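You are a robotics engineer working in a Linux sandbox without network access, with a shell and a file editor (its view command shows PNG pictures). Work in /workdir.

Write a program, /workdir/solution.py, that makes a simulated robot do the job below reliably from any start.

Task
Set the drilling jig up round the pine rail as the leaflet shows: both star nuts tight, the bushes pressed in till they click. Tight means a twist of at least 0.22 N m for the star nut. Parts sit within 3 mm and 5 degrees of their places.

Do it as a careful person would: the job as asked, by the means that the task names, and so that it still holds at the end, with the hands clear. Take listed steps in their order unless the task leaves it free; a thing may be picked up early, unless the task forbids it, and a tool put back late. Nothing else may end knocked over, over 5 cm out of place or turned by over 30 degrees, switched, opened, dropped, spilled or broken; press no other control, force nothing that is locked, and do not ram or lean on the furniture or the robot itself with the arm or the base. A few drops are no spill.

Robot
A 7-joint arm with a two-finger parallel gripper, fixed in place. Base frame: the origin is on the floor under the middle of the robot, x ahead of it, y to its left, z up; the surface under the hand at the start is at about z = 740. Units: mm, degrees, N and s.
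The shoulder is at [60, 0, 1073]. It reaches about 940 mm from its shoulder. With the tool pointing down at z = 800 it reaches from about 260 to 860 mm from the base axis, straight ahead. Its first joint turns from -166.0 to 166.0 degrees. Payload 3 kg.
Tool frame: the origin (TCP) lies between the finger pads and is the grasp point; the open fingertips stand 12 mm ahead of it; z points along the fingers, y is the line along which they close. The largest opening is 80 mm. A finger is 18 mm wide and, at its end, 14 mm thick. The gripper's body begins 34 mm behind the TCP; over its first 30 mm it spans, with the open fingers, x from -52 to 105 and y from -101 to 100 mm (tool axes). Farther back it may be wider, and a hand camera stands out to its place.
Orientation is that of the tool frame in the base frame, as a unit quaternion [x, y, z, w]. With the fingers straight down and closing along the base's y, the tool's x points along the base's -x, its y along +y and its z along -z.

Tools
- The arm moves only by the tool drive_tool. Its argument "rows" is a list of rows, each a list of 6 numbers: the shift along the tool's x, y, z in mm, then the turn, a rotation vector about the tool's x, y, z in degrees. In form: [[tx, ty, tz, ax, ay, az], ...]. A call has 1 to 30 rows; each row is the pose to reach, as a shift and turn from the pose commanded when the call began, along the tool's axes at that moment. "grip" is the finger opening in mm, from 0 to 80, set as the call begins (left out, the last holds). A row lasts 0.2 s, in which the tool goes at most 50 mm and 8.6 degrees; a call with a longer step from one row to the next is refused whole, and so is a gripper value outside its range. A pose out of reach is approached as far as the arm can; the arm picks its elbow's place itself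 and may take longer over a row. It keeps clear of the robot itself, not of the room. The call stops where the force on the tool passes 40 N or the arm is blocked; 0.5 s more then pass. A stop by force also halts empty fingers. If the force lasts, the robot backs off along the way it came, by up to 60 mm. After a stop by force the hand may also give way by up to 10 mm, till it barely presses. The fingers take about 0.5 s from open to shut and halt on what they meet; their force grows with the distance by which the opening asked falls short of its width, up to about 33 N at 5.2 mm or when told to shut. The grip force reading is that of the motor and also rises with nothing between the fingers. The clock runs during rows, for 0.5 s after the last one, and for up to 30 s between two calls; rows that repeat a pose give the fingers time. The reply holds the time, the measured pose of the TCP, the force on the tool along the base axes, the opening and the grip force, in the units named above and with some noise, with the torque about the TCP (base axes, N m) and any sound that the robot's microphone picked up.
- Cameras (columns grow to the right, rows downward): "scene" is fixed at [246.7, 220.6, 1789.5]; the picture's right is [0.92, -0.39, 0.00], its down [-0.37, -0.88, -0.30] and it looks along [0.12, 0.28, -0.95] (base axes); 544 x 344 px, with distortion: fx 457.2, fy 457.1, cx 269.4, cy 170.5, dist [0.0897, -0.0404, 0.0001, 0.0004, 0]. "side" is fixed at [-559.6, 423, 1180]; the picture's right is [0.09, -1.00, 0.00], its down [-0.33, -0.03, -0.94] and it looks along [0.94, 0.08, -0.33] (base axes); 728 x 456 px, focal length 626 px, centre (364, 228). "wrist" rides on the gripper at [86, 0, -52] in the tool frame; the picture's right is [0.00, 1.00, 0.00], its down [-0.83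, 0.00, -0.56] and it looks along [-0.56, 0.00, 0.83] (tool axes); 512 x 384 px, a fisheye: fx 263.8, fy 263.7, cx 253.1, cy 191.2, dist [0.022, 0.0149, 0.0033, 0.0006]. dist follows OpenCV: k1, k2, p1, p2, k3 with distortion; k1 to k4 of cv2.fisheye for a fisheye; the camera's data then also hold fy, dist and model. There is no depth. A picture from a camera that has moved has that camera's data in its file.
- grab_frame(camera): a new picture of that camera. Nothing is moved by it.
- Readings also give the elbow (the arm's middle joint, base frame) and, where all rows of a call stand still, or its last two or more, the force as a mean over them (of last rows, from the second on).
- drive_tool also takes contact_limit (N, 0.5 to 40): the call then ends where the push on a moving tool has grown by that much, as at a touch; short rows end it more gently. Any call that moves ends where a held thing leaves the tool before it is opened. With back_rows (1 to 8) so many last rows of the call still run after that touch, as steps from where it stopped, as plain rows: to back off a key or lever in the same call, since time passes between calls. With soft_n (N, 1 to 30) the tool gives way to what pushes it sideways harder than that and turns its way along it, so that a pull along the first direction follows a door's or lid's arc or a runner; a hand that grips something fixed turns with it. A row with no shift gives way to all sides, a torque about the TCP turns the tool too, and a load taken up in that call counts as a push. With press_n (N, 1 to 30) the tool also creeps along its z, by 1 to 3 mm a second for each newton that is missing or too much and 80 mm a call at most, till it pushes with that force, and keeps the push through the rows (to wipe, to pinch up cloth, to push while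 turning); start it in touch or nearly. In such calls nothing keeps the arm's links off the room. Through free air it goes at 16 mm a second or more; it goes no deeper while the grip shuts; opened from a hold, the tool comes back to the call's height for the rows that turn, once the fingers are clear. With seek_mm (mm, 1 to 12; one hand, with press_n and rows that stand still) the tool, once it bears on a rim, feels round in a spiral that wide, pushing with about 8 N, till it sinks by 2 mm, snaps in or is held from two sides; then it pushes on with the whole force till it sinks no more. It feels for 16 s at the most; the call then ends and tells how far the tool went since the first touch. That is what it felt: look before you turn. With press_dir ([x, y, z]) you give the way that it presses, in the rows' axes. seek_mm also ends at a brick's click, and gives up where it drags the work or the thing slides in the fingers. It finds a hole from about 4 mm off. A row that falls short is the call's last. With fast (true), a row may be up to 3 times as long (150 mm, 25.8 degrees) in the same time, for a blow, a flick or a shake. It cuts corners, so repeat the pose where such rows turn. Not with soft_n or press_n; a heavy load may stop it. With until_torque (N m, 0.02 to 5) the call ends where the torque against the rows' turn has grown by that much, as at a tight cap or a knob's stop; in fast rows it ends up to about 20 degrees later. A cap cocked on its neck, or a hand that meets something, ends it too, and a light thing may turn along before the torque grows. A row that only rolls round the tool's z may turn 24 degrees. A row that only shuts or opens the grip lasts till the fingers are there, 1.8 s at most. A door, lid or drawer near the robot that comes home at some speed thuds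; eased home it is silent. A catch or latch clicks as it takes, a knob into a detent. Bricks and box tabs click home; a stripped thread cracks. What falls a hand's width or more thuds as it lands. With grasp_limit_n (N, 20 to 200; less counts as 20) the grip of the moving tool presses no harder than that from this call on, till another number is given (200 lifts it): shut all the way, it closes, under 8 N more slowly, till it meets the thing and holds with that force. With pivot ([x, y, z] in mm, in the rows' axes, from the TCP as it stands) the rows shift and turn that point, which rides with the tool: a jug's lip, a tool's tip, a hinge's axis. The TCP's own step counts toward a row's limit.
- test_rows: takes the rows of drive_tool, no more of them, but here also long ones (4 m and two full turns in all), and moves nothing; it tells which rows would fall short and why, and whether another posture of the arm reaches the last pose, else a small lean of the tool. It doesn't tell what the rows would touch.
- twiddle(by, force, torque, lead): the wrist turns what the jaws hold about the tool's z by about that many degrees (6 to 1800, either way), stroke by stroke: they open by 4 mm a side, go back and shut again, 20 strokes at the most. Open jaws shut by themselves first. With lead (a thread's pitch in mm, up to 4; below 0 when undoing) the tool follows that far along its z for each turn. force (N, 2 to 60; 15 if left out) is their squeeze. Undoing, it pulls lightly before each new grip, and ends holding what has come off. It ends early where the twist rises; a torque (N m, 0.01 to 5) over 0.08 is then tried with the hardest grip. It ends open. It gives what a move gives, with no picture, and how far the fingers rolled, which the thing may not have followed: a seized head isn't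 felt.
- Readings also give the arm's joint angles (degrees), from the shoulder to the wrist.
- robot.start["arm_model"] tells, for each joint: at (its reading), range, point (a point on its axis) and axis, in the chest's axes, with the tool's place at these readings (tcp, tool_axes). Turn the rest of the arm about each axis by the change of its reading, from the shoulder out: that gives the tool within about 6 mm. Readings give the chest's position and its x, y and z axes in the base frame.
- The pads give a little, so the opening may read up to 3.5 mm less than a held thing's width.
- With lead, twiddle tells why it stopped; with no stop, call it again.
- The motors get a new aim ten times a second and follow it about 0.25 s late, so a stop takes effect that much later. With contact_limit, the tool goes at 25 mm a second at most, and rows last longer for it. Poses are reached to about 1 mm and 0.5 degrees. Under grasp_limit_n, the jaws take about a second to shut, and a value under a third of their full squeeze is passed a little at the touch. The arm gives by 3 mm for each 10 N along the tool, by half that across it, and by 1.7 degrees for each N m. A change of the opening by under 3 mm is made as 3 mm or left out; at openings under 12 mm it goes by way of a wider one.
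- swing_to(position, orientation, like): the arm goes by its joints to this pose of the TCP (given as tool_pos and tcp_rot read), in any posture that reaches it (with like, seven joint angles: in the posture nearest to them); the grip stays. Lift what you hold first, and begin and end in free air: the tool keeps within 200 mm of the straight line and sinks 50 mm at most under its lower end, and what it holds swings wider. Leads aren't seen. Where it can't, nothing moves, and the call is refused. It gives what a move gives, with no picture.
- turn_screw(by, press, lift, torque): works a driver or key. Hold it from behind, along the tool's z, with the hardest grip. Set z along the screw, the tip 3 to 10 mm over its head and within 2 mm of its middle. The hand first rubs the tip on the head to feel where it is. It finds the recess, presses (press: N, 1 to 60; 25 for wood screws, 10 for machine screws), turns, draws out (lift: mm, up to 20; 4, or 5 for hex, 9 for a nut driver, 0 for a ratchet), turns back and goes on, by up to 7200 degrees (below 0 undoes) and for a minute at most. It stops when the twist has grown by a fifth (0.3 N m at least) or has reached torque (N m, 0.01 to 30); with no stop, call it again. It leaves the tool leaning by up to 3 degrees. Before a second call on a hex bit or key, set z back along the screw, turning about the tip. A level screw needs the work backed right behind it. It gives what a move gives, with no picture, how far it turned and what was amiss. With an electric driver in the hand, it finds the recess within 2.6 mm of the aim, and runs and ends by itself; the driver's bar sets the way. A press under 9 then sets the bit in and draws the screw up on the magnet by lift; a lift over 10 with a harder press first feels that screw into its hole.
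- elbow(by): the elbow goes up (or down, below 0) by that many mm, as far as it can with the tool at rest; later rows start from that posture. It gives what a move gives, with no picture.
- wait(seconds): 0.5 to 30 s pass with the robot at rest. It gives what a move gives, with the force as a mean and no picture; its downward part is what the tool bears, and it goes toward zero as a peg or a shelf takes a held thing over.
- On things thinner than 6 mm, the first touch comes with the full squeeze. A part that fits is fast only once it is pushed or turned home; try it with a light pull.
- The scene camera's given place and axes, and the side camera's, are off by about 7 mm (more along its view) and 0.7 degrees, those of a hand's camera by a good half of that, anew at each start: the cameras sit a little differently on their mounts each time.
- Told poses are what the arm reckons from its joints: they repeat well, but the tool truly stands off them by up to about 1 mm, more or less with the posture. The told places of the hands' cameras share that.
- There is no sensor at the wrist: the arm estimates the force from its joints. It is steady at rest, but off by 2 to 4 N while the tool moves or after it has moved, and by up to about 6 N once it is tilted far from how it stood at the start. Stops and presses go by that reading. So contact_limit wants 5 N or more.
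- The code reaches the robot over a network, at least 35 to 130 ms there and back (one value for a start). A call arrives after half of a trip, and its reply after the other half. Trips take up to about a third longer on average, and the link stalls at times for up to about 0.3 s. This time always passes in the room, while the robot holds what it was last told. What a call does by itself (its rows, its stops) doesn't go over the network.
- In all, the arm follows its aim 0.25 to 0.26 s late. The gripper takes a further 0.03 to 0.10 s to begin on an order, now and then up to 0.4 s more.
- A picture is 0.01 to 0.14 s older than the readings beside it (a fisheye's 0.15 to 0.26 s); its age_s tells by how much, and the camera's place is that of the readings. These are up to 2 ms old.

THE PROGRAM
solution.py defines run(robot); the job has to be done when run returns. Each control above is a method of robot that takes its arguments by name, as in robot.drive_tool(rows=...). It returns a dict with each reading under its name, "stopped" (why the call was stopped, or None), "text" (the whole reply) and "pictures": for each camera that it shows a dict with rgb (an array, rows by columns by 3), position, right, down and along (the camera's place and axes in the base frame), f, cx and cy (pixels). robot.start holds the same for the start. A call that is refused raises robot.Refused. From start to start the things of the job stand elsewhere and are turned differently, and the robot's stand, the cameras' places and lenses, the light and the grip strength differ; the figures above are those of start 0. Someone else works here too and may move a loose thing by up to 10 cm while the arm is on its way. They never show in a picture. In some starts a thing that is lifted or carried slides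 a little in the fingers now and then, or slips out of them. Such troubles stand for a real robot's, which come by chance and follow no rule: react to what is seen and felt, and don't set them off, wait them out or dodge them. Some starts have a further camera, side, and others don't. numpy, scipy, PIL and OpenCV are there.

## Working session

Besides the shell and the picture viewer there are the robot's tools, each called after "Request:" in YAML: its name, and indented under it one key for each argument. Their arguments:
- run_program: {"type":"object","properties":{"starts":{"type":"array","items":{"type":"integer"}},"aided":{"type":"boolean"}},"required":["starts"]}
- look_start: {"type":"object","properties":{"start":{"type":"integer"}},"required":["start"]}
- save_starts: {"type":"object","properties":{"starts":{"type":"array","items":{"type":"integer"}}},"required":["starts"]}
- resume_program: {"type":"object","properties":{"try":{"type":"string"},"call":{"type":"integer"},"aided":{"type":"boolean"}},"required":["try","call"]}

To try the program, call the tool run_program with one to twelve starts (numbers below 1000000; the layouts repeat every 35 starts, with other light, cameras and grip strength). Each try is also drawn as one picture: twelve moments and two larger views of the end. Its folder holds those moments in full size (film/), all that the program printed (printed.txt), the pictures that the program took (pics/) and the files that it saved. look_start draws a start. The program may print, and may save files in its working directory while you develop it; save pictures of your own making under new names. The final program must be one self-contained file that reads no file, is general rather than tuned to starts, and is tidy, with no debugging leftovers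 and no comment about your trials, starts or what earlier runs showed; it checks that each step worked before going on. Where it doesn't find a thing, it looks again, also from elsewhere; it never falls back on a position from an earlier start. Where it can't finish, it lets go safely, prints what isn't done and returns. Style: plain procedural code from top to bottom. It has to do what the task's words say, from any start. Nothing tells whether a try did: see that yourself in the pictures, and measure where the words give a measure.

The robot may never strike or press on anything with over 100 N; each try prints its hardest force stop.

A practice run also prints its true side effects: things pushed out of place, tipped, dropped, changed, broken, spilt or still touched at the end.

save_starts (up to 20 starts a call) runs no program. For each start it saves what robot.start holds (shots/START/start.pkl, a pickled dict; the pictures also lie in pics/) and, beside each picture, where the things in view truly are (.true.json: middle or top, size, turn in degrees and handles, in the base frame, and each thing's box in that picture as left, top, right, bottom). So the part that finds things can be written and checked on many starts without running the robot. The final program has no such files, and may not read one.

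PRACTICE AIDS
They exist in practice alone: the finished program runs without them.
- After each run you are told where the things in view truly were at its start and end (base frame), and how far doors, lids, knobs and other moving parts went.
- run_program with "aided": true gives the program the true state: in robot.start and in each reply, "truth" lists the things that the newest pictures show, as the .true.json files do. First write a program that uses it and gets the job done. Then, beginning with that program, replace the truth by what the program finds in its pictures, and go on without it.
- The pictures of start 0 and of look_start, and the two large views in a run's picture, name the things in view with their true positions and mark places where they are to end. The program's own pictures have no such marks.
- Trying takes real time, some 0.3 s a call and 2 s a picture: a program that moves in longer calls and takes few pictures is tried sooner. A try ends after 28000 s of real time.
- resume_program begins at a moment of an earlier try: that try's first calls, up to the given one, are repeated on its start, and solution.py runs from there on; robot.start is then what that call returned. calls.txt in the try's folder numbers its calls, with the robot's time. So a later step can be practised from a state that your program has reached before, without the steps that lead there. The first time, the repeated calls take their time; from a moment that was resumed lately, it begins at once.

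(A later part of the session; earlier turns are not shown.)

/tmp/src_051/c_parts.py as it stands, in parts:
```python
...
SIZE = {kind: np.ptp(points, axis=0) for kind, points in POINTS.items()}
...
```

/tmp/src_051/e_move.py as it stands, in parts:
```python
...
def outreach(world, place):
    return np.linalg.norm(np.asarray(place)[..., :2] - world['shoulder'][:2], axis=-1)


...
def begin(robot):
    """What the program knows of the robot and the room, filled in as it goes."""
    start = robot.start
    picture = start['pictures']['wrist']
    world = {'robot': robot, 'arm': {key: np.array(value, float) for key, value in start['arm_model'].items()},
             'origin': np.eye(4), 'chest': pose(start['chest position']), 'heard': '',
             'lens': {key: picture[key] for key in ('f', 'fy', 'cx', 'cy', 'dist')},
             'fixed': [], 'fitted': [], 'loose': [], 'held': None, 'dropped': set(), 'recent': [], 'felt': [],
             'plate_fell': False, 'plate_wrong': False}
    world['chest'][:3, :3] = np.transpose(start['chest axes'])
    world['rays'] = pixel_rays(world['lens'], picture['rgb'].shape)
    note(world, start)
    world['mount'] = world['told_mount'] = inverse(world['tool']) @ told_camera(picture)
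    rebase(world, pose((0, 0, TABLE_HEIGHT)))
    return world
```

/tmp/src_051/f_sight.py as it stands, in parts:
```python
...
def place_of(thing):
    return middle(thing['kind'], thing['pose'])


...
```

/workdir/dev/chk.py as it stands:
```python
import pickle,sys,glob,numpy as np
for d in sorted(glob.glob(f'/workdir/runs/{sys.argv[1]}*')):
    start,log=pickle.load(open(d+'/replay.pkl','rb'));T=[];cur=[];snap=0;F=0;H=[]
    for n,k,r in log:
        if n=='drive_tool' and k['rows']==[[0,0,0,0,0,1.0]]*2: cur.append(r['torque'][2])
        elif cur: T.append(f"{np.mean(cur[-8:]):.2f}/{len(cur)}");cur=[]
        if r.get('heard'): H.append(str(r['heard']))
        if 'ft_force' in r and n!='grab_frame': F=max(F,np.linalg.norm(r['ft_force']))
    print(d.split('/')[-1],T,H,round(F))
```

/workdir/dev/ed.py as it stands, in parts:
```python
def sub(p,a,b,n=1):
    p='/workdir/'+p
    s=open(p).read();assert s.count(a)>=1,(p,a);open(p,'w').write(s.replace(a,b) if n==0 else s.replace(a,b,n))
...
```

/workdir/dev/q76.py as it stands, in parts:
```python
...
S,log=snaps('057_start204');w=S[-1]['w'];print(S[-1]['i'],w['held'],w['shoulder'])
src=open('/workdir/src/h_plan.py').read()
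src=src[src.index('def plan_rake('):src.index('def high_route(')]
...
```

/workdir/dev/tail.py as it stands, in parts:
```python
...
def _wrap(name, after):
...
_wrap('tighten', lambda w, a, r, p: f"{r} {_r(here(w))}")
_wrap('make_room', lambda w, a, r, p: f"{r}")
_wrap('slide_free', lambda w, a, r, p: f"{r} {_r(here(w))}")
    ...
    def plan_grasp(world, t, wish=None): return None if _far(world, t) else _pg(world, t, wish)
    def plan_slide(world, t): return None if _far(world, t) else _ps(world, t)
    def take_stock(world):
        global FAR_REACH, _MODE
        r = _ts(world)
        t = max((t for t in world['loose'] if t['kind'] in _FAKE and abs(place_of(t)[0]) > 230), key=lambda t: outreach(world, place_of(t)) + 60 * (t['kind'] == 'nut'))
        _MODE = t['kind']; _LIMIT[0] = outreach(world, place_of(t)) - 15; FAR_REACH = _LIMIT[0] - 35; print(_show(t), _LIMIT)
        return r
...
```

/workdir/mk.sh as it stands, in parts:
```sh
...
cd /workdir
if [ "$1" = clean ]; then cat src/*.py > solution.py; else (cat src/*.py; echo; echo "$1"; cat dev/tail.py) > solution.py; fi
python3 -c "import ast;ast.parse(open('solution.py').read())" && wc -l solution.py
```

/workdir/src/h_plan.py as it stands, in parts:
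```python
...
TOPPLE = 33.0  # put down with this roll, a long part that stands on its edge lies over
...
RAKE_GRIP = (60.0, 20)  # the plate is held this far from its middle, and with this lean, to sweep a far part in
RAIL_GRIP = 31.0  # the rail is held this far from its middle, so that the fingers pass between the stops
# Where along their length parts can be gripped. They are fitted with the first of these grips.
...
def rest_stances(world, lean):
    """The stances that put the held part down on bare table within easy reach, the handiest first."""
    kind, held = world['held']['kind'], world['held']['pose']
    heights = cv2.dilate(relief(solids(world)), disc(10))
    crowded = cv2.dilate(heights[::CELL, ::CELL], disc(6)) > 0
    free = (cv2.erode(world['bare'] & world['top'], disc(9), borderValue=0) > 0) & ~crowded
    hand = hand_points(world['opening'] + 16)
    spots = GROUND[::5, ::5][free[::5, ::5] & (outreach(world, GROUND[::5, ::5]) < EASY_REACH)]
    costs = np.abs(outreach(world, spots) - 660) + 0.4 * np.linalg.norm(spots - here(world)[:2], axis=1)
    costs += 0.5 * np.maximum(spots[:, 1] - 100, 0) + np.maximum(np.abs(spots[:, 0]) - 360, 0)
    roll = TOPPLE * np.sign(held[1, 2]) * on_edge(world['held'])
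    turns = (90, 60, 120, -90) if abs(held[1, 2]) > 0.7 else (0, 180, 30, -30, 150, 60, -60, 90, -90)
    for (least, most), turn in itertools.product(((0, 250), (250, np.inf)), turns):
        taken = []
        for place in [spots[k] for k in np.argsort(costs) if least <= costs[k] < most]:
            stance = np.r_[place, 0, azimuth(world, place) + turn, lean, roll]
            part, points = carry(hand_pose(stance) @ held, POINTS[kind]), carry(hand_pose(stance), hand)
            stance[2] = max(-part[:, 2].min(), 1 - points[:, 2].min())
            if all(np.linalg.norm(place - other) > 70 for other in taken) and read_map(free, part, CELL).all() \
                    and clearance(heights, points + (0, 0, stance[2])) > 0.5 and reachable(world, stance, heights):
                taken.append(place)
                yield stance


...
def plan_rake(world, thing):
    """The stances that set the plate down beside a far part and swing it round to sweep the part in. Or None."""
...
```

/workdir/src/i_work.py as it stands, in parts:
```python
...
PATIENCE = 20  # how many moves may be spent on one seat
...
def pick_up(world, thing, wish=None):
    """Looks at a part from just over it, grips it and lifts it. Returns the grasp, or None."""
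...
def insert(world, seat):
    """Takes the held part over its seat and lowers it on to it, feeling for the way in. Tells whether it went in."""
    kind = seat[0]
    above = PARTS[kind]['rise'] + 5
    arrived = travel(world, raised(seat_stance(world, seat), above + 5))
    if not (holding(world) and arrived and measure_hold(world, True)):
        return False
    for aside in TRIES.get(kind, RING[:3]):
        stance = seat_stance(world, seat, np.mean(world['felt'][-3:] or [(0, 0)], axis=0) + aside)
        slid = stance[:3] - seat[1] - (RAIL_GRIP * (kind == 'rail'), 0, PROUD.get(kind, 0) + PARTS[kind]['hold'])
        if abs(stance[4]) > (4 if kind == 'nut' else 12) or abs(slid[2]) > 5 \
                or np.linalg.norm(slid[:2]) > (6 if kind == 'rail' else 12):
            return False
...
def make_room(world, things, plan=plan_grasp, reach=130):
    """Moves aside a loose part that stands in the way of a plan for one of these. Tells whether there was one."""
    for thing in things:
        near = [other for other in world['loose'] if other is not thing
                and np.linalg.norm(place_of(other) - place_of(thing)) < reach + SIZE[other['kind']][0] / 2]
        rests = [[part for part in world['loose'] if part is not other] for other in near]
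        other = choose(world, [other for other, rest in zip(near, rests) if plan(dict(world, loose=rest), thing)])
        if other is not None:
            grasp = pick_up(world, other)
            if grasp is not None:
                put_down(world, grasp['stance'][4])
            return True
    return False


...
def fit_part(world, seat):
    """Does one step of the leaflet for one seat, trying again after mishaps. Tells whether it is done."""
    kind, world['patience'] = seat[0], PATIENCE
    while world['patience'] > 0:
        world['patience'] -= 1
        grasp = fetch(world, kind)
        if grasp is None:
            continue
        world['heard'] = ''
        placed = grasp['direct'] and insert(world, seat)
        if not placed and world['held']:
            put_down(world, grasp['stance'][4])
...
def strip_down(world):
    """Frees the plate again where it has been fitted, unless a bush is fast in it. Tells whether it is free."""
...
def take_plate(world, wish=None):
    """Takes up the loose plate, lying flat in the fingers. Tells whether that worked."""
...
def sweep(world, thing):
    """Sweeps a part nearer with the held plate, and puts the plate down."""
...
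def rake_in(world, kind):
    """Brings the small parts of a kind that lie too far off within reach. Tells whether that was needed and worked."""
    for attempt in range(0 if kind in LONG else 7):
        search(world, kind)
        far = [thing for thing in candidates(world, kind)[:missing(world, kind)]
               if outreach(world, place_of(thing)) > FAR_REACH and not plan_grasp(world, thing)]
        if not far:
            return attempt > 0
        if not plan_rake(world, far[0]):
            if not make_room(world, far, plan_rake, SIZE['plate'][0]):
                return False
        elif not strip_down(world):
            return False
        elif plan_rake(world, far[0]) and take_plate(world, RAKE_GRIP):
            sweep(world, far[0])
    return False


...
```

```bash
cd /workdir && for s in 219; do echo == $s; grep -v "measure_hold\|slide_free\|make_room: False" runs/060_start$s/trace.txt | cut -c1-190 | awk 'NR>3' | head -90; done
```

```text
== 219
[34 70s] pick_up: plate[0.5, 123.0, 19.0] up1.00 yaw180 s1.02 -> [0.0, 122.9, 27.5, -180.0, 0.0, 0.0] direct=True m7 cost 3
[38 83s] put_down: [-319.7, 0.5, 73.1, -212.0, -0.2, 0.0]
[38 83s] make_room: True
[45 95s] pick_up: bush[13.3, 206.4, 11.5] up1.00 yaw0 s0.99 -> [12.6, 206.0, 23.0, 90.0, 0.0, 0.0] direct=True m7 cost 9
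[49 106s] put_down: [-220.4, 40.6, 84.3, -250.6, -0.2, -0.0]
[49 106s] make_room: True
[56 118s] pick_up: sleeve[-316.4, 84.3, 16.0] up1.00 yaw0 s0.94 -> [-314.2, 81.9, 27.0, 120.0, 0.0, 0.0] direct=True m7 cost 1
[60 127s] put_down: [-240.1, 100.3, 86.6, -250.9, 0.8, 0.0]
[60 127s] make_room: True
[67 138s] pick_up: sleeve[-241.2, 101.3, 16.0] up1.00 yaw109 s0.70 -> [-240.5, 100.9, 27.0, 109.1, 0.0, 0.0] direct=True m7 cost 2
[71 146s] put_down: [-239.4, 99.4, 86.7, -250.9, -1.4, 0.1]
[71 146s] make_room: True
[78 157s] pick_up: sleeve[-239.9, 99.5, 16.3] up1.00 yaw109 s0.70 -> [-239.5, 99.1, 27.0, 120.0, 0.0, 0.0] direct=True m7 cost 2
[82 166s] put_down: [-239.9, 99.8, 86.4, -250.8, -1.0, 0.4]
[82 166s] make_room: True
[89 176s] pick_up: sleeve[-240.2, 100.0, 16.1] up1.00 yaw109 s0.70 -> [-239.5, 99.5, 27.0, 120.0, 0.0, 0.0] direct=True m7 cost 2
[93 185s] put_down: [-240.2, 100.4, 86.9, -251.1, -0.9, 0.1]
[93 185s] make_room: True
[100 196s] pick_up: sleeve[-240.2, 101.2, 16.2] up1.00 yaw109 s0.70 -> [-239.2, 100.3, 27.2, 108.2, 0.0, 0.0] direct=True m7 cost 2
[104 205s] put_down: [-239.6, 99.5, 85.8, -251.0, -1.1, -0.3]
[104 205s] make_room: True
[111 216s] pick_up: sleeve[-239.8, 100.1, 16.3] up1.00 yaw109 s0.70 -> [-239.6, 100.2, 27.0, 120.0, 0.0, 0.0] direct=True m7 cost 2
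[115 224s] put_down: [-239.9, 99.9, 86.4, -251.3, -0.8, 0.1]
[115 224s] make_room: True
[122 235s] pick_up: sleeve[-240.2, 100.4, 16.1] up1.00 yaw109 s0.70 -> [-239.3, 100.1, 27.0, 120.0, 0.0, 0.0] direct=True m7 cost 2
[126 244s] put_down: [-240.2, 100.0, 86.1, -251.4, -1.1, -0.0]
[126 244s] make_room: True
[133 254s] pick_up: sleeve[-240.7, 100.8, 16.4] up1.00 yaw109 s0.70 -> [-240.2, 100.3, 27.4, 109.2, 0.0, 0.0] direct=True m7 cost 2
[137 263s] put_down: [-240.8, 100.2, 87.6, -251.1, 0.5, -0.0]
[137 263s] make_room: True
[144 273s] pick_up: sleeve[-240.3, 100.7, 16.1] up1.00 yaw109 s0.70 -> [-239.3, 99.9, 27.0, 120.0, 0.0, 0.0] direct=True m7 cost 2
[148 282s] put_down: [-239.7, 100.5, 85.8, -251.4, -1.1, 0.2]
[148 282s] make_room: True
[155 292s] pick_up: sleeve[-240.5, 100.9, 16.3] up1.00 yaw109 s0.70 -> [-239.5, 100.4, 27.0, 120.0, 0.0, 0.0] direct=True m7 cost 2
[159 301s] put_down: [-240.1, 99.4, 85.6, -251.1, -1.2, -0.0]
[159 301s] make_room: True
[166 311s] pick_up: sleeve[-239.8, 99.9, 16.1] up1.00 yaw109 s0.70 -> [-239.0, 99.4, 27.0, 120.0, 0.0, 0.0] direct=True m7 cost 2
[170 320s] put_down: [-240.1, 99.9, 86.3, -251.0, -1.0, -0.1]
[170 320s] make_room: True
[177 330s] pick_up: sleeve[-240.4, 100.3, 16.0] up1.00 yaw109 s0.70 -> [-239.7, 99.8, 27.0, 109.3, 0.0, 0.0] direct=True m7 cost 2
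[181 339s] put_down: [-240.2, 99.9, 86.4, -250.9, -0.6, -0.1]
[181 339s] make_room: True
[188 349s] pick_up: sleeve[-239.8, 99.7, 16.2] up1.00 yaw109 s0.70 -> [-239.1, 99.5, 27.0, 120.0, 0.0, 0.0] direct=True m7 cost 2
[192 358s] put_down: [-239.7, 99.9, 87.0, -251.0, -0.4, 0.1]
[192 358s] make_room: True
[199 368s] pick_up: sleeve[-240.0, 101.0, 16.1] up1.00 yaw109 s0.70 -> [-239.3, 100.4, 27.1, 109.0, 0.0, 0.0] direct=True m7 cost 2
[203 377s] put_down: [-240.1, 100.2, 86.0, -251.1, -1.2, -0.0]
[203 377s] make_room: True
[210 387s] pick_up: sleeve[-240.0, 100.0, 16.2] up1.00 yaw109 s0.70 -> [-239.7, 99.6, 27.0, 120.0, 0.0, 0.0] direct=True m7 cost 2
[214 396s] put_down: [-239.9, 100.2, 86.8, -251.1, -1.0, 0.2]
[214 396s] make_room: True
[221 406s] pick_up: sleeve[-240.4, 100.9, 16.2] up1.00 yaw109 s0.70 -> [-239.4, 100.3, 27.2, 108.1, 0.0, 0.0] direct=True m7 cost 2
[225 415s] put_down: [-240.2, 99.9, 86.5, -250.9, -0.9, 0.0]
[225 415s] make_room: True
[232 425s] pick_up: sleeve[-240.3, 100.3, 16.2] up1.00 yaw109 s0.70 -> [-239.6, 99.7, 27.2, 108.9, 0.0, 0.0] direct=True m7 cost 2
[236 434s] put_down: [-240.3, 99.5, 86.5, -250.9, -0.9, -0.2]
[236 434s] make_room: True
[243 444s] pick_up: sleeve[-239.9, 100.1, 16.5] up1.00 yaw109 s0.70 -> [-239.6, 99.8, 27.5, 110.0, 0.0, 0.0] direct=True m7 cost 2
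[247 453s] put_down: [-240.7, 100.4, 86.6, -250.9, 1.2, -0.1]
[247 453s] make_room: True
[249 455s] search: pad[-75.9, 205.2, 6.0] up1.00 yaw170 s1.00; pad[-237.7, 183.2, 6.0] up1.00 yaw99 s1.01
[249 455s] plan_rake: pad[-75.9, 205.2, 6.0] up1.00 yaw170 s1.00 None
[249 455s] plan_rake: pad[-75.9, 205.2, 6.0] up1.00 yaw170 s1.00 None
[249 455s] plan_rake: pad[-75.9, 205.2, 6.0] up1.00 yaw170 s1.00 None
[249 455s] plan_rake: pad[-75.9, 205.2, 6.0] up1.00 yaw170 s1.00 None
[249 455s] plan_rake: pad[-75.9, 205.2, 6.0] up1.00 yaw170 s1.00 None
[249 455s] plan_rake: pad[-75.9, 205.2, 6.0] up1.00 yaw170 s1.00 None
[249 455s] plan_rake: pad[-237.7, 183.2, 6.0] up1.00 yaw99 s1.01 None
[249 455s] plan_rake: pad[-237.7, 183.2, 6.0] up1.00 yaw99 s1.01 None
[249 455s] plan_rake: pad[-237.7, 183.2, 6.0] up1.00 yaw99 s1.01 [-357.2, 72.4, 17.0, 61.0, 20.0, 0.0] .. [-357.2, 72.4, 17.0, 37.0, 20.0, 0.0]
[249 455s] plan_rake: pad[-237.7, 183.2, 6.0] up1.00 yaw99 s1.01 None
[249 455s] plan_rake: pad[-237.7, 183.2, 6.0] up1.00 yaw99 s1.01 None
[249 455s] plan_rake: pad[-237.7, 183.2, 6.0] up1.00 yaw99 s1.01 None
[256 470s] pick_up: plate[-320.9, 1.1, 5.3] up1.00 yaw149 s1.01 -> [-319.6, 1.2, 13.8, -211.6, 0.0, 0.1] direct=True m7 cost 0
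[260 481s] put_down: [-459.8, -180.4, 73.4, -221.7, 0.2, 0.2]
[260 481s] make_room: True
[262 484s] search: pad[-75.9, 205.2, 6.0] up1.00 yaw170 s1.00; pad[-237.7, 183.2, 6.0] up1.00 yaw99 s1.01
[262 484s] plan_rake: pad[-75.9, 205.2, 6.0] up1.00 yaw170 s1.00 None
[262 484s] plan_rake: pad[-75.9, 205.2, 6.0] up1.00 yaw170 s1.00 None
[262 484s] plan_rake: pad[-75.9, 205.2, 6.0] up1.00 yaw170 s1.00 None
[262 484s] plan_rake: pad[-75.9, 205.2, 6.0] up1.00 yaw170 s1.00 None
[262 484s] plan_rake: pad[-75.9, 205.2, 6.0] up1.00 yaw170 s1.00 None
[262 484s] plan_rake: pad[-237.7, 183.2, 6.0] up1.00 yaw99 s1.01 [-357.2, 72.4, 17.0, 61.0, 20.0, 0.0] .. [-357.2, 72.4, 17.0, 37.0, 20.0, 0.0]
[262 484s] plan_rake: pad[-237.7, 183.2, 6.0] up1.00 yaw99 s1.01 [-357.2, 72.4, 17.0, 61.0, 20.0, 0.0] .. [-357.2, 72.4, 17.0, 37.0, 20.0, 0.0]
[262 484s] plan_rake: pad[-237.7, 183.2, 6.0] up1.00 yaw99 s1.01 [-371.4, 90.1, 17.0, 53.0, 20.0, 0.0] .. [-371.4, 90.1, 17.0, 31.0, 20.0, 0.0]
[262 484s] plan_rake: pad[-237.7, 183.2, 6.0] up1.00 yaw99 s1.01 [-357.2, 72.4, 17.0, 61.0, 20.0, 0.0] .. [-357.2, 72.4, 17.0, 37.0, 20.0, 0.0]
[262 484s] plan_rake: pad[-237.7, 183.2, 6.0] up1.00 yaw99 s1.01 [-357.2, 72.4, 17.0, 61.0, 20.0, 0.0] .. [-357.2, 72.4, 17.0, 37.0, 20.0, 0.0]
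[269 500s] pick_up: bush[-219.6, 40.8, 11.5] up1.00 yaw0 s0.99 -> [-220.4, 41.1, 23.0, 90.0, 0.0, 0.0] direct=True m7 cost 2
[273 508s] put_down: [-219.7, 39.7, 82.8, -250.8, -0.3, -0.1]
[273 508s] make_room: True
```

```bash
cd /workdir && for s in 221 224; do echo == $s; grep -v "measure_hold\|slide_free\|make_room: False\|seated\|insert: True" runs/060_start$s/trace.txt | cut -c1-150 | awk 'NR>3' | head -48; done; python3 dev/chk.py 060
```

```text
== 221
[35 71s] pick_up: pad[-337.7, 22.8, 6.0] up1.00 yaw79 s1.02 -> [-338.6, 22.2, 17.0, -100.8, 0.0, 0.0] direct=True m7 cost 5
[52 102s] pick_up: stop[-170.0, 183.0, 13.5] up1.00 yaw0 s1.01 -> [-171.8, 181.1, 21.0, 90.0, 0.0, 0.0] direct=True m7 cost 2
[56 111s] put_down: [-220.7, 100.3, 80.9, -250.2, 0.3, -0.1]
[56 111s] make_room: True
[63 121s] pick_up: stop[-221.1, 101.0, 13.7] up1.00 yaw110 s0.70 -> [-220.5, 100.6, 21.2, 109.1, 0.0, 0.0] direct=True m7 cost 2
[67 130s] put_down: [-220.5, 100.0, 80.6, -250.3, 0.5, 0.0]
[67 130s] make_room: True
[74 140s] pick_up: stop[-221.2, 100.7, 13.5] up1.00 yaw110 s0.70 -> [-220.6, 100.5, 21.0, 109.7, 0.0, 0.0] direct=True m7 cost 2
[78 148s] put_down: [-220.3, 99.4, 80.4, -250.4, -0.1, 0.0]
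[78 148s] make_room: True
[85 158s] pick_up: stop[-220.2, 100.8, 13.7] up1.00 yaw110 s0.70 -> [-219.4, 100.5, 21.0, 120.0, 0.0, 0.0] direct=True m7 cost 2
[89 167s] put_down: [-220.1, 99.8, 79.7, -250.3, 0.4, 0.1]
[89 167s] make_room: True
[96 177s] pick_up: stop[-220.2, 100.9, 13.8] up1.00 yaw110 s0.70 -> [-220.4, 100.3, 21.3, 109.8, 0.0, 0.0] direct=True m7 cost 2
[100 185s] put_down: [-220.1, 99.5, 80.5, -250.2, 0.1, 0.3]
[100 185s] make_room: True
[107 195s] pick_up: stop[-220.8, 100.3, 13.8] up1.00 yaw110 s0.70 -> [-220.3, 99.6, 21.3, 109.3, 0.0, 0.0] direct=True m7 cost 2
[111 203s] put_down: [-220.3, 99.8, 80.5, -250.2, 0.2, 0.2]
[111 203s] make_room: True
[118 213s] pick_up: stop[-220.1, 100.7, 13.8] up1.00 yaw110 s0.70 -> [-219.5, 100.6, 21.0, 120.0, 0.0, 0.0] direct=True m7 cost 2
[122 222s] put_down: [-219.9, 100.1, 81.4, -250.5, 0.2, 0.2]
[122 222s] make_room: True
[129 232s] pick_up: stop[-220.1, 100.9, 13.5] up1.00 yaw110 s0.70 -> [-219.2, 99.6, 21.0, 120.1, 0.0, 0.0] direct=True m7 cost 2
[133 241s] put_down: [-220.3, 99.9, 80.3, -250.4, 0.4, 0.2]
[133 241s] make_room: True
[140 250s] pick_up: stop[-220.9, 101.7, 13.6] up1.00 yaw110 s0.70 -> [-220.1, 101.3, 21.1, 109.5, 0.0, 0.0] direct=True m7 cost 2
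[144 259s] put_down: [-220.0, 100.3, 80.1, -250.3, 0.3, -0.1]
[144 259s] make_room: True
[151 268s] pick_up: stop[-220.2, 101.1, 13.6] up1.00 yaw110 s0.70 -> [-219.6, 100.4, 21.1, 109.8, 0.0, 0.0] direct=True m7 cost 2
[155 277s] put_down: [-219.6, 100.3, 80.0, -250.3, 0.4, 0.1]
[155 277s] make_room: True
[162 286s] pick_up: stop[-221.0, 101.8, 13.7] up1.00 yaw110 s0.70 -> [-220.2, 101.1, 21.2, 109.7, 0.0, 0.0] direct=True m7 cost 2
[166 295s] put_down: [-219.7, 100.4, 80.5, -250.3, 0.3, -0.1]
[166 295s] make_room: True
[173 305s] pick_up: stop[-220.6, 100.9, 13.6] up1.00 yaw110 s0.70 -> [-219.9, 100.4, 21.0, 120.0, 0.0, 0.0] direct=True m7 cost 2
[177 313s] put_down: [-219.6, 99.1, 80.3, -250.3, 0.1, -0.1]
[177 313s] make_room: True
[184 323s] pick_up: stop[-220.6, 100.7, 13.6] up1.00 yaw110 s0.70 -> [-220.3, 100.3, 21.1, 109.8, 0.0, 0.0] direct=True m7 cost 2
[188 331s] put_down: [-220.6, 100.2, 80.4, -250.1, 0.8, 0.3]
[188 331s] make_room: True
[195 341s] pick_up: stop[-220.7, 100.6, 13.9] up1.00 yaw110 s0.70 -> [-219.4, 99.8, 21.4, 109.8, 0.0, 0.0] direct=True m7 cost 2
[199 349s] put_down: [-220.4, 100.2, 81.2, -249.9, 0.6, 0.4]
[199 349s] make_room: True
[206 359s] pick_up: stop[-220.2, 100.8, 13.9] up1.00 yaw110 s0.70 -> [-219.5, 100.7, 21.0, 120.0, 0.0, 0.0] direct=True m7 cost 2
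[210 368s] put_down: [-219.4, 99.7, 80.3, -250.6, 0.2, -0.2]
[210 368s] make_room: True
[217 378s] pick_up: stop[-220.0, 99.9, 13.6] up1.00 yaw109 s0.70 -> [-219.2, 99.4, 21.1, 109.7, 0.0, 0.0] direct=True m7 cost 2
[221 386s] put_down: [-220.2, 100.4, 81.3, -250.2, -0.2, -0.3]
== 224
[32 68s] pick_up: pad[-410.6, 42.7, 6.0] up1.00 yaw141 s0.97 FAILED
[38 82s] search: pad[-22.1, 84.8, 6.0] up1.00 yaw176 s0.93; pad[-319.0, 25.5, 6.0] up1.00 yaw142 s1.03
[45 97s] pick_up: pad[-319.0, 25.5, 6.0] up1.00 yaw142 s1.03 -> [-319.9, 25.8, 17.0, -218.4, 0.0, 0.0] direct=True m7 cost 0
[60 123s] pick_up: pad[-22.1, 84.8, 6.0] up1.00 yaw176 s0.93 -> [-21.9, 85.6, 17.0, 85.1, 0.0, 0.0] direct=False m2 cost 126
[64 133s] put_down: [-199.8, 120.0, 77.4, -256.3, -0.8, -0.5]
[71 145s] pick_up: pad[-200.4, 121.2, 6.1] up1.00 yaw-166 s0.70 -> [-193.2, 121.7, 17.0, -166.5, 0.0, 0.0] direct=True m7 cost 3
[87 176s] pick_up: stop[292.4, -41.7, 13.5] up1.00 yaw0 s0.97 -> [292.3, -41.0, 21.0, 90.0, 0.0, 0.0] direct=True m7 cost 0
[102 204s] pick_up: stop[292.1, -103.1, 13.5] up1.00 yaw-0 s0.96 -> [292.2, -102.4, 21.0, 89.9, 0.0, 0.0] direct=True m7 cost 0
[117 230s] pick_up: sleeve[-313.5, 159.5, 16.0] up1.00 yaw0 s0.99 -> [-313.7, 158.2, 27.0, 90.0, 0.0, 0.0] direct=True m7 cost 3
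[121 239s] put_down: [-280.6, 100.3, 87.4, -249.5, -0.5, 0.2]
[121 239s] make_room: True
[128 248s] pick_up: sleeve[-280.5, 100.3, 16.4] up1.00 yaw110 s0.70 -> [-280.7, 99.5, 27.4, 109.5, 0.0, 0.0] direct=True m7 cost 2
[132 257s] put_down: [-280.4, 99.7, 86.5, -249.3, -0.5, 0.2]
[132 257s] make_room: True
[139 266s] pick_up: sleeve[-280.7, 100.4, 16.5] up1.00 yaw111 s0.70 -> [-280.6, 99.7, 27.0, 120.0, 0.0, 0.0] direct=True m7 cost 2
[143 275s] put_down: [-279.8, 99.8, 85.9, -249.4, -0.8, 0.1]
[143 275s] make_room: True
[150 284s] pick_up: sleeve[-280.0, 100.9, 16.5] up1.00 yaw111 s0.70 -> [-280.5, 100.1, 27.0, 120.0, 0.0, 0.0] direct=True m7 cost 2
[154 292s] put_down: [-279.6, 99.7, 86.8, -249.5, -0.7, 0.1]
[154 292s] make_room: True
[161 302s] pick_up: sleeve[-280.0, 100.4, 16.2] up1.00 yaw110 s0.70 -> [-279.8, 99.7, 27.0, 120.0, 0.0, 0.0] direct=True m7 cost 2
[165 310s] put_down: [-280.4, 100.1, 86.2, -249.6, -0.9, 0.3]
[165 310s] make_room: True
[172 320s] pick_up: sleeve[-281.1, 101.6, 16.3] up1.00 yaw110 s0.70 -> [-281.4, 100.8, 27.3, 108.8, 0.0, 0.0] direct=True m7 cost 2
[176 328s] put_down: [-279.7, 100.3, 85.4, -249.3, -0.5, -0.1]
[176 328s] make_room: True
[183 338s] pick_up: sleeve[-280.3, 100.8, 16.3] up1.00 yaw111 s0.70 -> [-280.5, 100.3, 27.0, 120.0, 0.0, 0.0] direct=True m7 cost 2
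[187 346s] put_down: [-280.0, 100.1, 87.3, -249.3, -0.5, 0.2]
[187 346s] make_room: True
[194 356s] pick_up: sleeve[-280.2, 100.6, 16.3] up1.00 yaw111 s0.70 -> [-280.4, 99.8, 27.3, 110.4, 0.0, 0.0] direct=True m7 cost 2
[198 364s] put_down: [-279.5, 99.3, 86.7, -249.3, -0.9, 0.1]
[198 364s] make_room: True
[205 373s] pick_up: sleeve[-280.1, 101.3, 16.6] up1.00 yaw111 s0.70 -> [-280.1, 100.1, 27.6, 110.5, 0.0, 0.0] direct=True m7 cost 2
[209 382s] put_down: [-280.8, 100.0, 86.4, -249.0, -1.3, 0.1]
[209 382s] make_room: True
[216 391s] pick_up: sleeve[-281.3, 100.7, 16.6] up1.00 yaw111 s0.70 -> [-281.4, 100.2, 27.0, 120.0, 0.0, 0.0] direct=True m7 cost 2
[220 400s] put_down: [-280.7, 99.8, 86.9, -249.5, -0.4, 0.2]
[220 400s] make_room: True
[227 409s] pick_up: sleeve[-280.6, 99.8, 16.2] up1.00 yaw110 s0.70 -> [-280.7, 99.4, 27.0, 120.0, 0.0, 0.0] direct=True m7 cost 2
[231 417s] put_down: [-279.9, 100.3, 86.3, -249.1, -0.9, -0.3]
[231 417s] make_room: True
[238 427s] pick_up: sleeve[-280.4, 100.8, 16.1] up1.00 yaw111 s0.70 -> [-280.5, 100.0, 27.1, 111.8, 0.0, 0.0] direct=True m7 cost 2
[242 435s] put_down: [-280.2, 100.0, 87.1, -249.5, -0.7, 0.0]
[242 435s] make_room: True
[249 445s] pick_up: sleeve[-280.6, 100.9, 16.3] up1.00 yaw111 s0.70 -> [-281.0, 99.8, 27.3, 110.9, 0.0, 0.0] direct=True m7 cost 2
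[253 453s] put_down: [-280.5, 99.9, 86.3, -249.4, -1.1, -0.0]
[253 453s] make_room: True
[260 463s] pick_up: sleeve[-280.3, 101.1, 16.3] up1.00 yaw111 s0.70 -> [-279.9, 100.0, 27.3, 111.1, 0.0, 0.0] direct=True m7 cost 2
060_start219 [] [] 3
060_start220 ['0.43/14', '0.46/18'] ['snap', 'snap'] 27
060_start221 ['0.52/12', '0.57/12'] ['snap', 'snap'] 26
060_start222 ['0.42/12', '0.46/13'] ['snap', 'snap'] 27
060_start223 ['0.45/22', '0.47/23'] ['snap', 'snap'] 35
060_start224 ['0.52/12', '0.43/12'] ['snap', 'snap'] 25
```

```bash
cd /workdir && python3 - <<'E'
exec(open('dev/ed.py').read())
sub('src/h_plan.py',"""    roll = TOPPLE * np.sign(held[1, 2])""","""    for place, reach in world['keep_clear']:
        costs += 400 * (np.linalg.norm(spots - place[:2], axis=1) < reach)
    roll = TOPPLE * np.sign(held[1, 2])""")
sub('src/h_plan.py',"RAIL_GRIP = 31.0","RAKE_ROOM = 300.0  # and the hand then needs room within this distance of that part\nRAIL_GRIP = 31.0")
sub('src/e_move.py',"""             'plate_fell': False, 'plate_wrong': False}""","""             'keep_clear': [], 'plate_fell': False, 'plate_wrong': False}""")
sub('src/i_work.py',"""        if other is not None:
            grasp = pick_up(world, other)
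""","""        if other is not None:
            world['keep_clear'] = [(place_of(thing), reach)]
            grasp = pick_up(world, other)
""")
sub('src/i_work.py',"""    kind, world['patience'] = seat[0], PATIENCE
    while""","""    kind = seat[0]
    world.update(patience=PATIENCE, keep_clear=[])
    while""")
sub('src/i_work.py',"""        if not plan_rake(world, far[0]):
            if not make_room(world, far, plan_rake, SIZE['plate'][0]):
                return False
        elif not strip_down(world):
            return False
        elif plan_rake(world, far[0]) and take_plate(world, RAKE_GRIP):
            sweep(world, far[0])
""","""        thing = next((thing for thing in far if plan_rake(world, thing)), None)
        if thing is None:
            if not make_room(world, far, plan_rake, RAKE_ROOM):
                return False
            continue
        world['keep_clear'] = [(place_of(thing), RAKE_ROOM)]
        if not strip_down(world):
            return False
        if take_plate(world, RAKE_GRIP):
            sweep(world, thing)
""")
sub('dev/tail.py',"    def plan_slide(world, t):","    _mr0.__defaults__ = (plan_grasp, 130)\n    def plan_slide(world, t):")
sub('dev/tail.py',"_wrap('make_room'","_mr0 = make_room\n_wrap('make_room'")
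sub('dev/tail.py',"if t['kind'] in _FAKE and abs(place_of(t)[0]) > 230), key=lambda t: outreach(world, place_of(t)) + 60 * (t['kind'] == 'nut'))","if t['kind'] in _FAKE and abs(place_of(t)[0]) > 200 and outreach(world, place_of(t)) > max(outreach(world, place_of(o)) if o is not t else 0 for o in world['loose'] if o['kind'] == t['kind']) + 25), key=lambda t: outreach(world, place_of(t)) + 150 * (t['kind'] == 'nut'))")
E
awk 'length>120' src/*.py; sed -n 10,20p src/h_plan.py; ./mk.sh "_FAKE=['nut','stop','sleeve','pad']"
```

```text
HOVER = 60.0
WAYS_IN = [(x, y) for x in range(-220, 221, 55) for y in (-130, 130)] + [(-220, 0), (220, 0)]  # places round the jig
EASY_REACH = 745.0  # within this distance of the shoulder the fingers can point straight down
FAR_REACH = 855.0  # and within this distance they reach the table when they lean
END_GRIP = 112.0  # the plate is held this far from its middle to be turned over
RAKE_GRIP = (60.0, 20)  # the plate is held this far from its middle, and with this lean, to sweep a far part in
RAKE_ROOM = 300.0  # and the hand then needs room within this distance of that part
RAIL_GRIP = 31.0  # the rail is held this far from its middle, so that the fingers pass between the stops
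# Where along their length parts can be gripped. They are fitted with the first of these grips.
GRIP_PLACES = {'rail': (RAIL_GRIP, 0, -30, 60, -60), 'plate': (0, 30, -30, 60, -60), 'pad': (0, 7, -7)}

2145 solution.py
```

Request:
run_program:
  starts: [213,214,218,221,224,216]

```text
start 213: the program ran to its end; ended at 660 s after 288 calls; force stops 0; side effects: none; picture: runs/061_start213/film.png
truly, at the start (base frame, mm): rest pad middle [540.0, 546.0, 746.0], turned -130.0 degrees; rest pad middle [407.0, 569.0, 746.0], turned 10.0 degrees; round locating stop middle [806.0, 2.0, 753.0], turned 178.0 degrees; round locating stop middle [733.0, -17.0, 753.0], turned 18.0 degrees; round locating stop middle [490.0, 628.0, 753.0], turned -153.0 degrees; pine rail blank middle [246.0, 381.0, 750.0], turned -177.0 degrees; spacer sleeve middle [622.0, 519.0, 756.0], turned 138.0 degrees; spacer sleeve middle [556.0, 597.0, 756.0], turned 73.0 degrees; drill plate middle [672.0, 396.0, 759.0], turned -45.0 degrees; drill bush middle [594.0, 69.0, 751.0], turned -11.0 degrees; drill bush middle [711.0, 119.0, 751.0], turned -27.0 degrees; star nut middle [768.0, 254.0, 754.0], turned -154.0 degrees; star nut middle [888.0, 285.0, 754.0], turned 31.0 degrees
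truly, at the end (base frame, mm): rest pad middle [629.0, 265.0, 762.0], turned 135.0 degrees; rest pad middle [541.0, 353.0, 762.0], turned -45.0 degrees; round locating stop middle [558.0, 282.0, 769.0], turned 177.0 degrees; round locating stop middle [568.0, 380.0, 769.0], turned 17.0 degrees; round locating stop middle [656.0, 293.0, 769.0], turned 169.0 degrees; pine rail blank middle [585.0, 310.0, 778.0], turned 135.0 degrees; spacer sleeve middle [505.0, 389.0, 772.0], turned 138.0 degrees; spacer sleeve middle [665.0, 229.0, 772.0], turned 73.0 degrees; drill plate middle [584.0, 309.0, 793.0], turned -45.0 degrees; drill bush middle [594.0, 69.0, 751.0], turned -11.0 degrees; drill bush middle [711.0, 119.0, 751.0], turned -27.0 degrees; star nut middle [505.0, 389.0, 812.0], turned 66.0 degrees; star nut middle [888.0, 285.0, 754.0], turned 31.0 degrees; jig leaflet middle [776.0, 608.0, 873.0], turned -48.0 degrees
nut[235.3, 193.3, 14.0] up1.00 yaw16 s0.98 [np.float64(860.3795171803189)]
The stop has slipped out of the fingers.
Not done: nut, bush, bush.

start 214: the program ran to its end; ended at 1111 s after 430 calls; force stops 0; side effects: none; picture: runs/061_start214/film.png
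truly, at the start (base frame, mm): rest pad middle [320.0, 724.0, 746.0], turned -142.0 degrees; rest pad middle [316.0, 837.0, 746.0], turned -97.0 degrees; round locating stop middle [333.0, 325.0, 753.0], turned 116.0 degrees; round locating stop middle [677.0, 569.0, 753.0], turned -28.0 degrees; round locating stop middle [171.0, 827.0, 753.0], turned -25.0 degrees; pine rail blank middle [189.0, 722.0, 750.0], turned 28.0 degrees; spacer sleeve middle [65.0, 794.0, 756.0], turned 150.0 degrees; spacer sleeve middle [80.0, 589.0, 756.0], turned 129.0 degrees; drill plate middle [460.0, 608.0, 759.0], turned -45.0 degrees; drill bush middle [470.0, 379.0, 752.0], turned 134.0 degrees; drill bush middle [719.0, 322.0, 751.0], turned 115.0 degrees; star nut middle [291.0, 416.0, 754.0], turned -158.0 degrees; star nut middle [650.0, 399.0, 754.0], turned 32.0 degrees
truly, at the end (base frame, mm): rest pad middle [329.0, 565.0, 762.0], turned 135.0 degrees; rest pad middle [416.0, 477.0, 762.0], turned 135.0 degrees; round locating stop middle [356.0, 592.0, 769.0], turned 119.0 degrees; round locating stop middle [346.0, 494.0, 769.0], turned -49.0 degrees; round locating stop middle [444.0, 504.0, 769.0], turned -104.0 degrees; pine rail blank middle [373.0, 521.0, 778.0], turned 135.0 degrees; spacer sleeve middle [452.0, 441.0, 772.0], turned 90.0 degrees; spacer sleeve middle [293.0, 601.0, 772.0], turned 55.0 degrees; drill plate middle [373.0, 521.0, 793.0], turned -45.0 degrees; drill bush middle [422.0, 472.0, 801.0], turned 11.0 degrees; drill bush middle [323.0, 571.0, 801.0], turned -80.0 degrees; star nut middle [293.0, 601.0, 812.0], turned 63.0 degrees; star nut middle [453.0, 441.0, 812.0], turned 5.0 degrees; jig leaflet middle [561.0, 808.0, 873.0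], turned -48.0 degrees
pad[-263.3, 184.3, 6.0] up1.00 yaw-142 s0.99 [np.float64(860.94475601482)]
The pad lies out of reach and is swept in with the plate.
The jig is set up.

start 218: the program ran to its end; ended at 610 s after 254 calls; force stops 1, the hardest at 40 N; side effects: none; picture: runs/061_start218/film.png
truly, at the start (base frame, mm): rest pad middle [795.0, 260.0, 746.0], turned 9.0 degrees; rest pad middle [616.0, 359.0, 746.0], turned -87.0 degrees; round locating stop middle [365.0, -92.0, 753.0], turned 105.0 degrees; round locating stop middle [451.0, -343.0, 753.0], turned 175.0 degrees; round locating stop middle [445.0, -79.0, 753.0], turned 72.0 degrees; pine rail blank middle [581.0, 204.0, 750.0], turned -118.0 degrees; spacer sleeve middle [426.0, 60.0, 756.0], turned -142.0 degrees; spacer sleeve middle [403.0, 230.0, 756.0], turned 17.0 degrees; drill plate middle [705.0, -45.0, 759.0], turned -90.0 degrees; drill bush middle [757.0, 3.0, 751.0], turned -10.0 degrees; drill bush middle [779.0, -186.0, 751.0], turned 11.0 degrees; star nut middle [508.0, -293.0, 754.0], turned 23.0 degrees; star nut middle [841.0, -288.0, 754.0], turned 155.0 degrees
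truly, at the end (base frame, mm): rest pad middle [582.0, 17.0, 762.0], turned -90.0 degrees; rest pad middle [582.0, -107.0, 762.0], turned -90.0 degrees; round locating stop middle [621.0, -107.0, 769.0], turned -146.0 degrees; round locating stop middle [544.0, -45.0, 769.0], turned 175.0 degrees; round locating stop middle [621.0, 17.0, 769.0], turned 74.0 degrees; pine rail blank middle [583.0, -45.0, 778.0], turned -90.0 degrees; spacer sleeve middle [582.0, 68.0, 772.0], turned -142.0 degrees; spacer sleeve middle [582.0, -158.0, 772.0], turned -43.0 degrees; drill plate middle [582.0, -45.0, 793.0], turned -90.0 degrees; drill bush middle [757.0, 3.0, 751.0], turned -10.0 degrees; drill bush middle [779.0, -186.0, 751.0], turned 11.0 degrees; star nut middle [582.0, 68.0, 812.0], turned -40.0 degrees; star nut middle [841.0, -288.0, 754.0], turned 155.0 degrees; jig leaflet middle [919.0, -26.0, 873.0], turned -87.0 degrees
nut[242.9, 259.4, 14.0] up1.00 yaw5 s0.99 [np.float64(816.5314119159739)]
The stop has slipped out of the fingers.
Not done: nut, bush, bush.

start 221: the program ran to its end; ended at 687 s after 320 calls; force stops 0; side effects: none; picture: runs/061_start221/film.png
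truly, at the start (base frame, mm): rest pad middle [773.0, 263.0, 746.0], turned -29.0 degrees; rest pad middle [604.0, 343.0, 746.0], turned 79.0 degrees; round locating stop middle [425.0, -229.0, 753.0], turned -8.0 degrees; round locating stop middle [528.0, -259.0, 753.0], turned 47.0 degrees; round locating stop middle [764.0, 176.0, 753.0], turned -22.0 degrees; pine rail blank middle [409.0, 189.0, 750.0], turned 70.0 degrees; spacer sleeve middle [664.0, 310.0, 756.0], turned -138.0 degrees; spacer sleeve middle [590.0, 232.0, 756.0], turned -97.0 degrees; drill plate middle [705.0, 5.0, 759.0], turned -90.0 degrees; drill bush middle [477.0, -28.0, 751.0], turned 58.0 degrees; drill bush middle [759.0, -129.0, 751.0], turned 69.0 degrees; star nut middle [510.0, -181.0, 754.0], turned -29.0 degrees; star nut middle [675.0, -205.0, 754.0], turned -123.0 degrees
truly, at the end (base frame, mm): rest pad middle [582.0, 67.0, 762.0], turned -90.0 degrees; rest pad middle [582.0, -57.0, 762.0], turned 91.0 degrees; round locating stop middle [544.0, 5.0, 769.0], turned -8.0 degrees; round locating stop middle [620.0, 67.0, 769.0], turned 47.0 degrees; round locating stop middle [620.0, -57.0, 769.0], turned -67.0 degrees; pine rail blank middle [583.0, 4.0, 778.0], turned 90.0 degrees; spacer sleeve middle [582.0, -108.0, 772.0], turned -139.0 degrees; spacer sleeve middle [582.0, 118.0, 772.0], turned -157.0 degrees; drill plate middle [582.0, 5.0, 793.0], turned -90.0 degrees; drill bush middle [477.0, -28.0, 751.0], turned 58.0 degrees; drill bush middle [759.0, -129.0, 751.0], turned 69.0 degrees; star nut middle [582.0, 118.0, 812.0], turned -159.0 degrees; star nut middle [675.0, -205.0, 754.0], turned -123.0 degrees; thumb nut middle [557.0, 545.0, 747.0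], turned -90.0 degrees; lock ring middle [647.0, 538.0, 748.0], turned -90.0 degrees; baffle disc middle [557.0, 625.0, 745.0], turned -90.0 degrees
nut[210.0, 93.0, 14.0] up1.00 yaw26 s0.99 [np.float64(632.3496999120786)]
Not done: nut, bush, bush.

start 224: the program ran to its end; ended at 948 s after 351 calls; force stops 0; side effects: filter leaflet was pushed out of place; picture: runs/061_start224/film.png
truly, at the start (base frame, mm): rest pad middle [625.0, 366.0, 746.0], turned -40.0 degrees; rest pad middle [667.0, -23.0, 746.0], turned 175.0 degrees; round locating stop middle [540.0, -337.0, 753.0], turned 48.0 degrees; round locating stop middle [479.0, -337.0, 753.0], turned -120.0 degrees; round locating stop middle [791.0, 202.0, 753.0], turned -91.0 degrees; pine rail blank middle [437.0, 307.0, 750.0], turned 157.0 degrees; spacer sleeve middle [467.0, 14.0, 756.0], turned 20.0 degrees; spacer sleeve middle [740.0, 269.0, 756.0], turned 109.0 degrees; drill plate middle [705.0, -45.0, 759.0], turned -90.0 degrees; drill bush middle [463.0, -231.0, 751.0], turned 106.0 degrees; drill bush middle [669.0, -337.0, 751.0], turned 153.0 degrees; star nut middle [538.0, -238.0, 754.0], turned 18.0 degrees; star nut middle [698.0, -216.0, 754.0], turned -7.0 degrees
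truly, at the end (base frame, mm): rest pad middle [582.0, 17.0, 762.0], turned -90.0 degrees; rest pad middle [582.0, -107.0, 762.0], turned 90.0 degrees; round locating stop middle [620.0, 17.0, 769.0], turned 49.0 degrees; round locating stop middle [621.0, -107.0, 769.0], turned -122.0 degrees; round locating stop middle [544.0, -45.0, 769.0], turned -97.0 degrees; pine rail blank middle [582.0, -45.0, 778.0], turned -90.0 degrees; spacer sleeve middle [582.0, 68.0, 772.0], turned 20.0 degrees; spacer sleeve middle [582.0, -158.0, 772.0], turned 107.0 degrees; drill plate middle [582.0, -45.0, 793.0], turned -90.0 degrees; drill bush middle [582.0, 25.0, 801.0], turned -164.0 degrees; drill bush middle [582.0, -115.0, 801.0], turned 63.0 degrees; star nut middle [582.0, -158.0, 812.0], turned -98.0 degrees; star nut middle [582.0, 68.0, 812.0], turned 20.0 degrees; jig leaflet middle [903.0, -93.0, 873.0], turned -92.0 degrees
stop[-247.0, 208.5, 13.5] up1.00 yaw0 s1.00 [np.float64(742.2187496926831)]
The stop lies out of reach and is swept in with the plate.
The jig is set up.

start 216: the program ran to its end; ended at 1497 s after 495 calls; force stops 0; side effects: none; picture: runs/061_start216/film.png
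truly, at the start (base frame, mm): rest pad middle [412.0, 19.0, 746.0], turned 103.0 degrees; rest pad middle [431.0, -66.0, 746.0], turned 42.0 degrees; round locating stop middle [557.0, -393.0, 753.0], turned 170.0 degrees; round locating stop middle [446.0, -321.0, 753.0], turned -151.0 degrees; round locating stop middle [565.0, 197.0, 753.0], turned 172.0 degrees; pine rail blank middle [382.0, 178.0, 750.0], turned -102.0 degrees; spacer sleeve middle [704.0, 223.0, 756.0], turned 34.0 degrees; spacer sleeve middle [591.0, 389.0, 756.0], turned -65.0 degrees; drill plate middle [705.0, -45.0, 759.0], turned -90.0 degrees; drill bush middle [686.0, -394.0, 751.0], turned 11.0 degrees; drill bush middle [534.0, -249.0, 751.0], turned -162.0 degrees; star nut middle [485.0, -378.0, 754.0], turned 167.0 degrees; star nut middle [720.0, -315.0, 754.0], turned 78.0 degrees
truly, at the end (base frame, mm): rest pad middle [582.0, 17.0, 762.0], turned 90.0 degrees; rest pad middle [582.0, -107.0, 762.0], turned 90.0 degrees; round locating stop middle [544.0, -45.0, 769.0], turned -161.0 degrees; round locating stop middle [621.0, 17.0, 769.0], turned -148.0 degrees; round locating stop middle [621.0, -107.0, 769.0], turned 169.0 degrees; pine rail blank middle [583.0, -45.0, 778.0], turned -90.0 degrees; spacer sleeve middle [582.0, 68.0, 772.0], turned 34.0 degrees; spacer sleeve middle [582.0, -158.0, 772.0], turned -125.0 degrees; drill plate middle [582.0, -45.0, 793.0], turned -90.0 degrees; drill bush middle [582.0, -115.0, 801.0], turned -111.0 degrees; drill bush middle [582.0, 25.0, 801.0], turned -87.0 degrees; star nut middle [582.0, 68.0, 812.0], turned 79.0 degrees; star nut middle [582.0, -158.0, 812.0], turned 21.0 degrees; jig leaflet middle [887.0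, -95.0, 873.0], turned -81.0 degrees
nut[272.0, 138.6, 14.0] up1.00 yaw-13 s0.98 [np.float64(718.0287703845594)]
The plate has slipped out of the fingers.
The nut lies out of reach and is swept in with the plate.
The jig is set up.
```

```bash
cd /workdir && grep -v "measure_hold\|slide_free\|make_room: False\|seated\|insert: True" runs/061_start224/trace.txt | cut -c1-190 | awk 'NR>3' | head -48
```

```text
[32 68s] pick_up: pad[-410.9, 43.2, 6.0] up1.00 yaw140 s1.01 -> [-410.1, 43.8, 17.0, -219.7, 0.0, 0.0] direct=True m7 cost 1
[47 94s] pick_up: pad[-22.0, 84.8, 6.0] up1.00 yaw176 s0.96 -> [-21.9, 85.5, 17.0, 85.3, 0.0, 0.0] direct=False m2 cost 126
[51 104s] put_down: [-199.8, 119.8, 76.0, -256.5, -0.8, 0.1]
[58 116s] pick_up: pad[-200.1, 121.0, 6.4] up1.00 yaw-167 s0.70 -> [-200.2, 119.6, 17.0, -166.4, 0.0, 0.0] direct=True m7 cost 3
[74 146s] pick_up: stop[291.9, -42.2, 13.5] up1.00 yaw-0 s0.97 -> [292.4, -41.6, 21.0, 90.0, 0.0, 0.0] direct=True m7 cost 0
[89 173s] pick_up: stop[292.2, -103.8, 13.5] up1.00 yaw0 s0.94 -> [292.1, -103.1, 21.0, 90.0, 0.0, 0.0] direct=True m7 cost 0
[101 194s] search: stop[-247.0, 208.3, 13.5] up1.00 yaw0 s1.01
[105 201s] search: stop[-246.8, 208.8, 13.5] up1.00 yaw0 s1.01
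[109 208s] search: stop[-246.8, 208.6, 13.5] up1.00 yaw0 s1.02
[113 214s] search: stop[-246.7, 208.8, 13.5] up1.00 yaw0 s1.01
[113 214s] plan_rake: stop[-246.7, 208.8, 13.5] up1.00 yaw0 s1.01 [-404.3, 132.9, 17.0, 39.4, 20.0, 0.0] .. [-404.3, 132.9, 17.0, 23.4, 20.0, 0.0]
[121 230s] pick_up: plate[0.1, 123.8, 19.0] up1.00 yaw180 s1.01 -> [59.2, 123.3, 27.5, -180.0, 20.0, 0.0] direct=True m7 cost 37
[121 230s] take_plate: True [-50.5, -0.4, 32.8]
[121 230s] plan_rake: stop[-246.7, 208.8, 13.5] up1.00 yaw0 s1.01 [-404.3, 132.9, 17.0, 39.4, 20.0, 0.0] .. [-404.3, 132.9, 17.0, 23.4, 20.0, 0.0]
[133 265s] put_down: [-459.8, -80.1, 75.0, -136.6, 20.2, 0.3]
[135 271s] search: stop[-229.1, 172.3, 13.5] up1.00 yaw-0 s0.98
[135 271s] rake_in: True stop[-229.1, 172.3, 13.5] up1.00 yaw-0 s0.98
[143 283s] pick_up: stop[-229.1, 172.3, 13.5] up1.00 yaw-0 s0.98 -> [-229.1, 172.8, 21.0, 89.9, 0.0, 0.0] direct=True m7 cost 4
[160 327s] pick_up: sleeve[-59.5, -115.3, 16.0] up1.00 yaw0 s0.96 -> [-58.4, -114.5, 27.0, 90.0, 0.0, 0.0] direct=True m7 cost 2
[175 352s] pick_up: sleeve[-305.4, 141.7, 16.0] up1.00 yaw-0 s0.99 -> [-305.0, 142.5, 27.0, 90.0, 0.0, 0.0] direct=True m7 cost 3
[191 386s] pick_up: rail[-352.2, -145.0, 10.0] up1.00 yaw67 s0.92 -> [-363.9, -173.0, 17.0, 67.0, 0.0, 0.0] direct=True m7 cost 14
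[195 398s] hook_in: [0.0, -0.0, 9.0, 0.0, 0.1, -0.2] F[-1.0, -0.8, -1.4] None
[207 417s] pick_up: plate[-496.5, -113.0, 5.0] up1.00 yaw43 s1.02 -> [-503.1, -120.7, 13.5, -136.6, 0.0, 0.0] direct=True m7 cost 4
[223 449s] pick_up: nut[171.7, 115.9, 14.0] up1.00 yaw23 s1.00 -> [171.2, 115.6, 26.0, 22.4, 0.0, 0.0] direct=True m7 cost 4
[253 649s] tighten: True [-112.7, 0.0, 83.7, -252.7, 0.0, 0.0]
[264 666s] pick_up: nut[193.6, -44.7, 14.0] up1.00 yaw-11 s0.99 -> [192.8, -44.3, 27.5, 168.4, 0.0, 0.0] direct=True m7 cost 11
[291 858s] tighten: True [113.0, 0.2, 83.7, -250.9, -0.2, 0.0]
[302 873s] pick_up: bush[185.0, -119.1, 11.5] up1.00 yaw0 s1.00 -> [185.3, -118.4, 23.0, 90.1, 0.0, 0.0] direct=True m7 cost 1
[319]   drive_tool  snap
[320 899s] press_home: True
[329 912s] pick_up: bush[291.5, 87.4, 11.5] up1.00 yaw0 s1.01 -> [291.4, 87.1, 23.0, 90.0, 0.0, 0.0] direct=True m7 cost 0
[335]   drive_tool stopped in row 2: it sank and bears again, or is held from two sides; the commanded pose i 
[347]   drive_tool  snap
[348 945s] press_home: True
cpu 52
```

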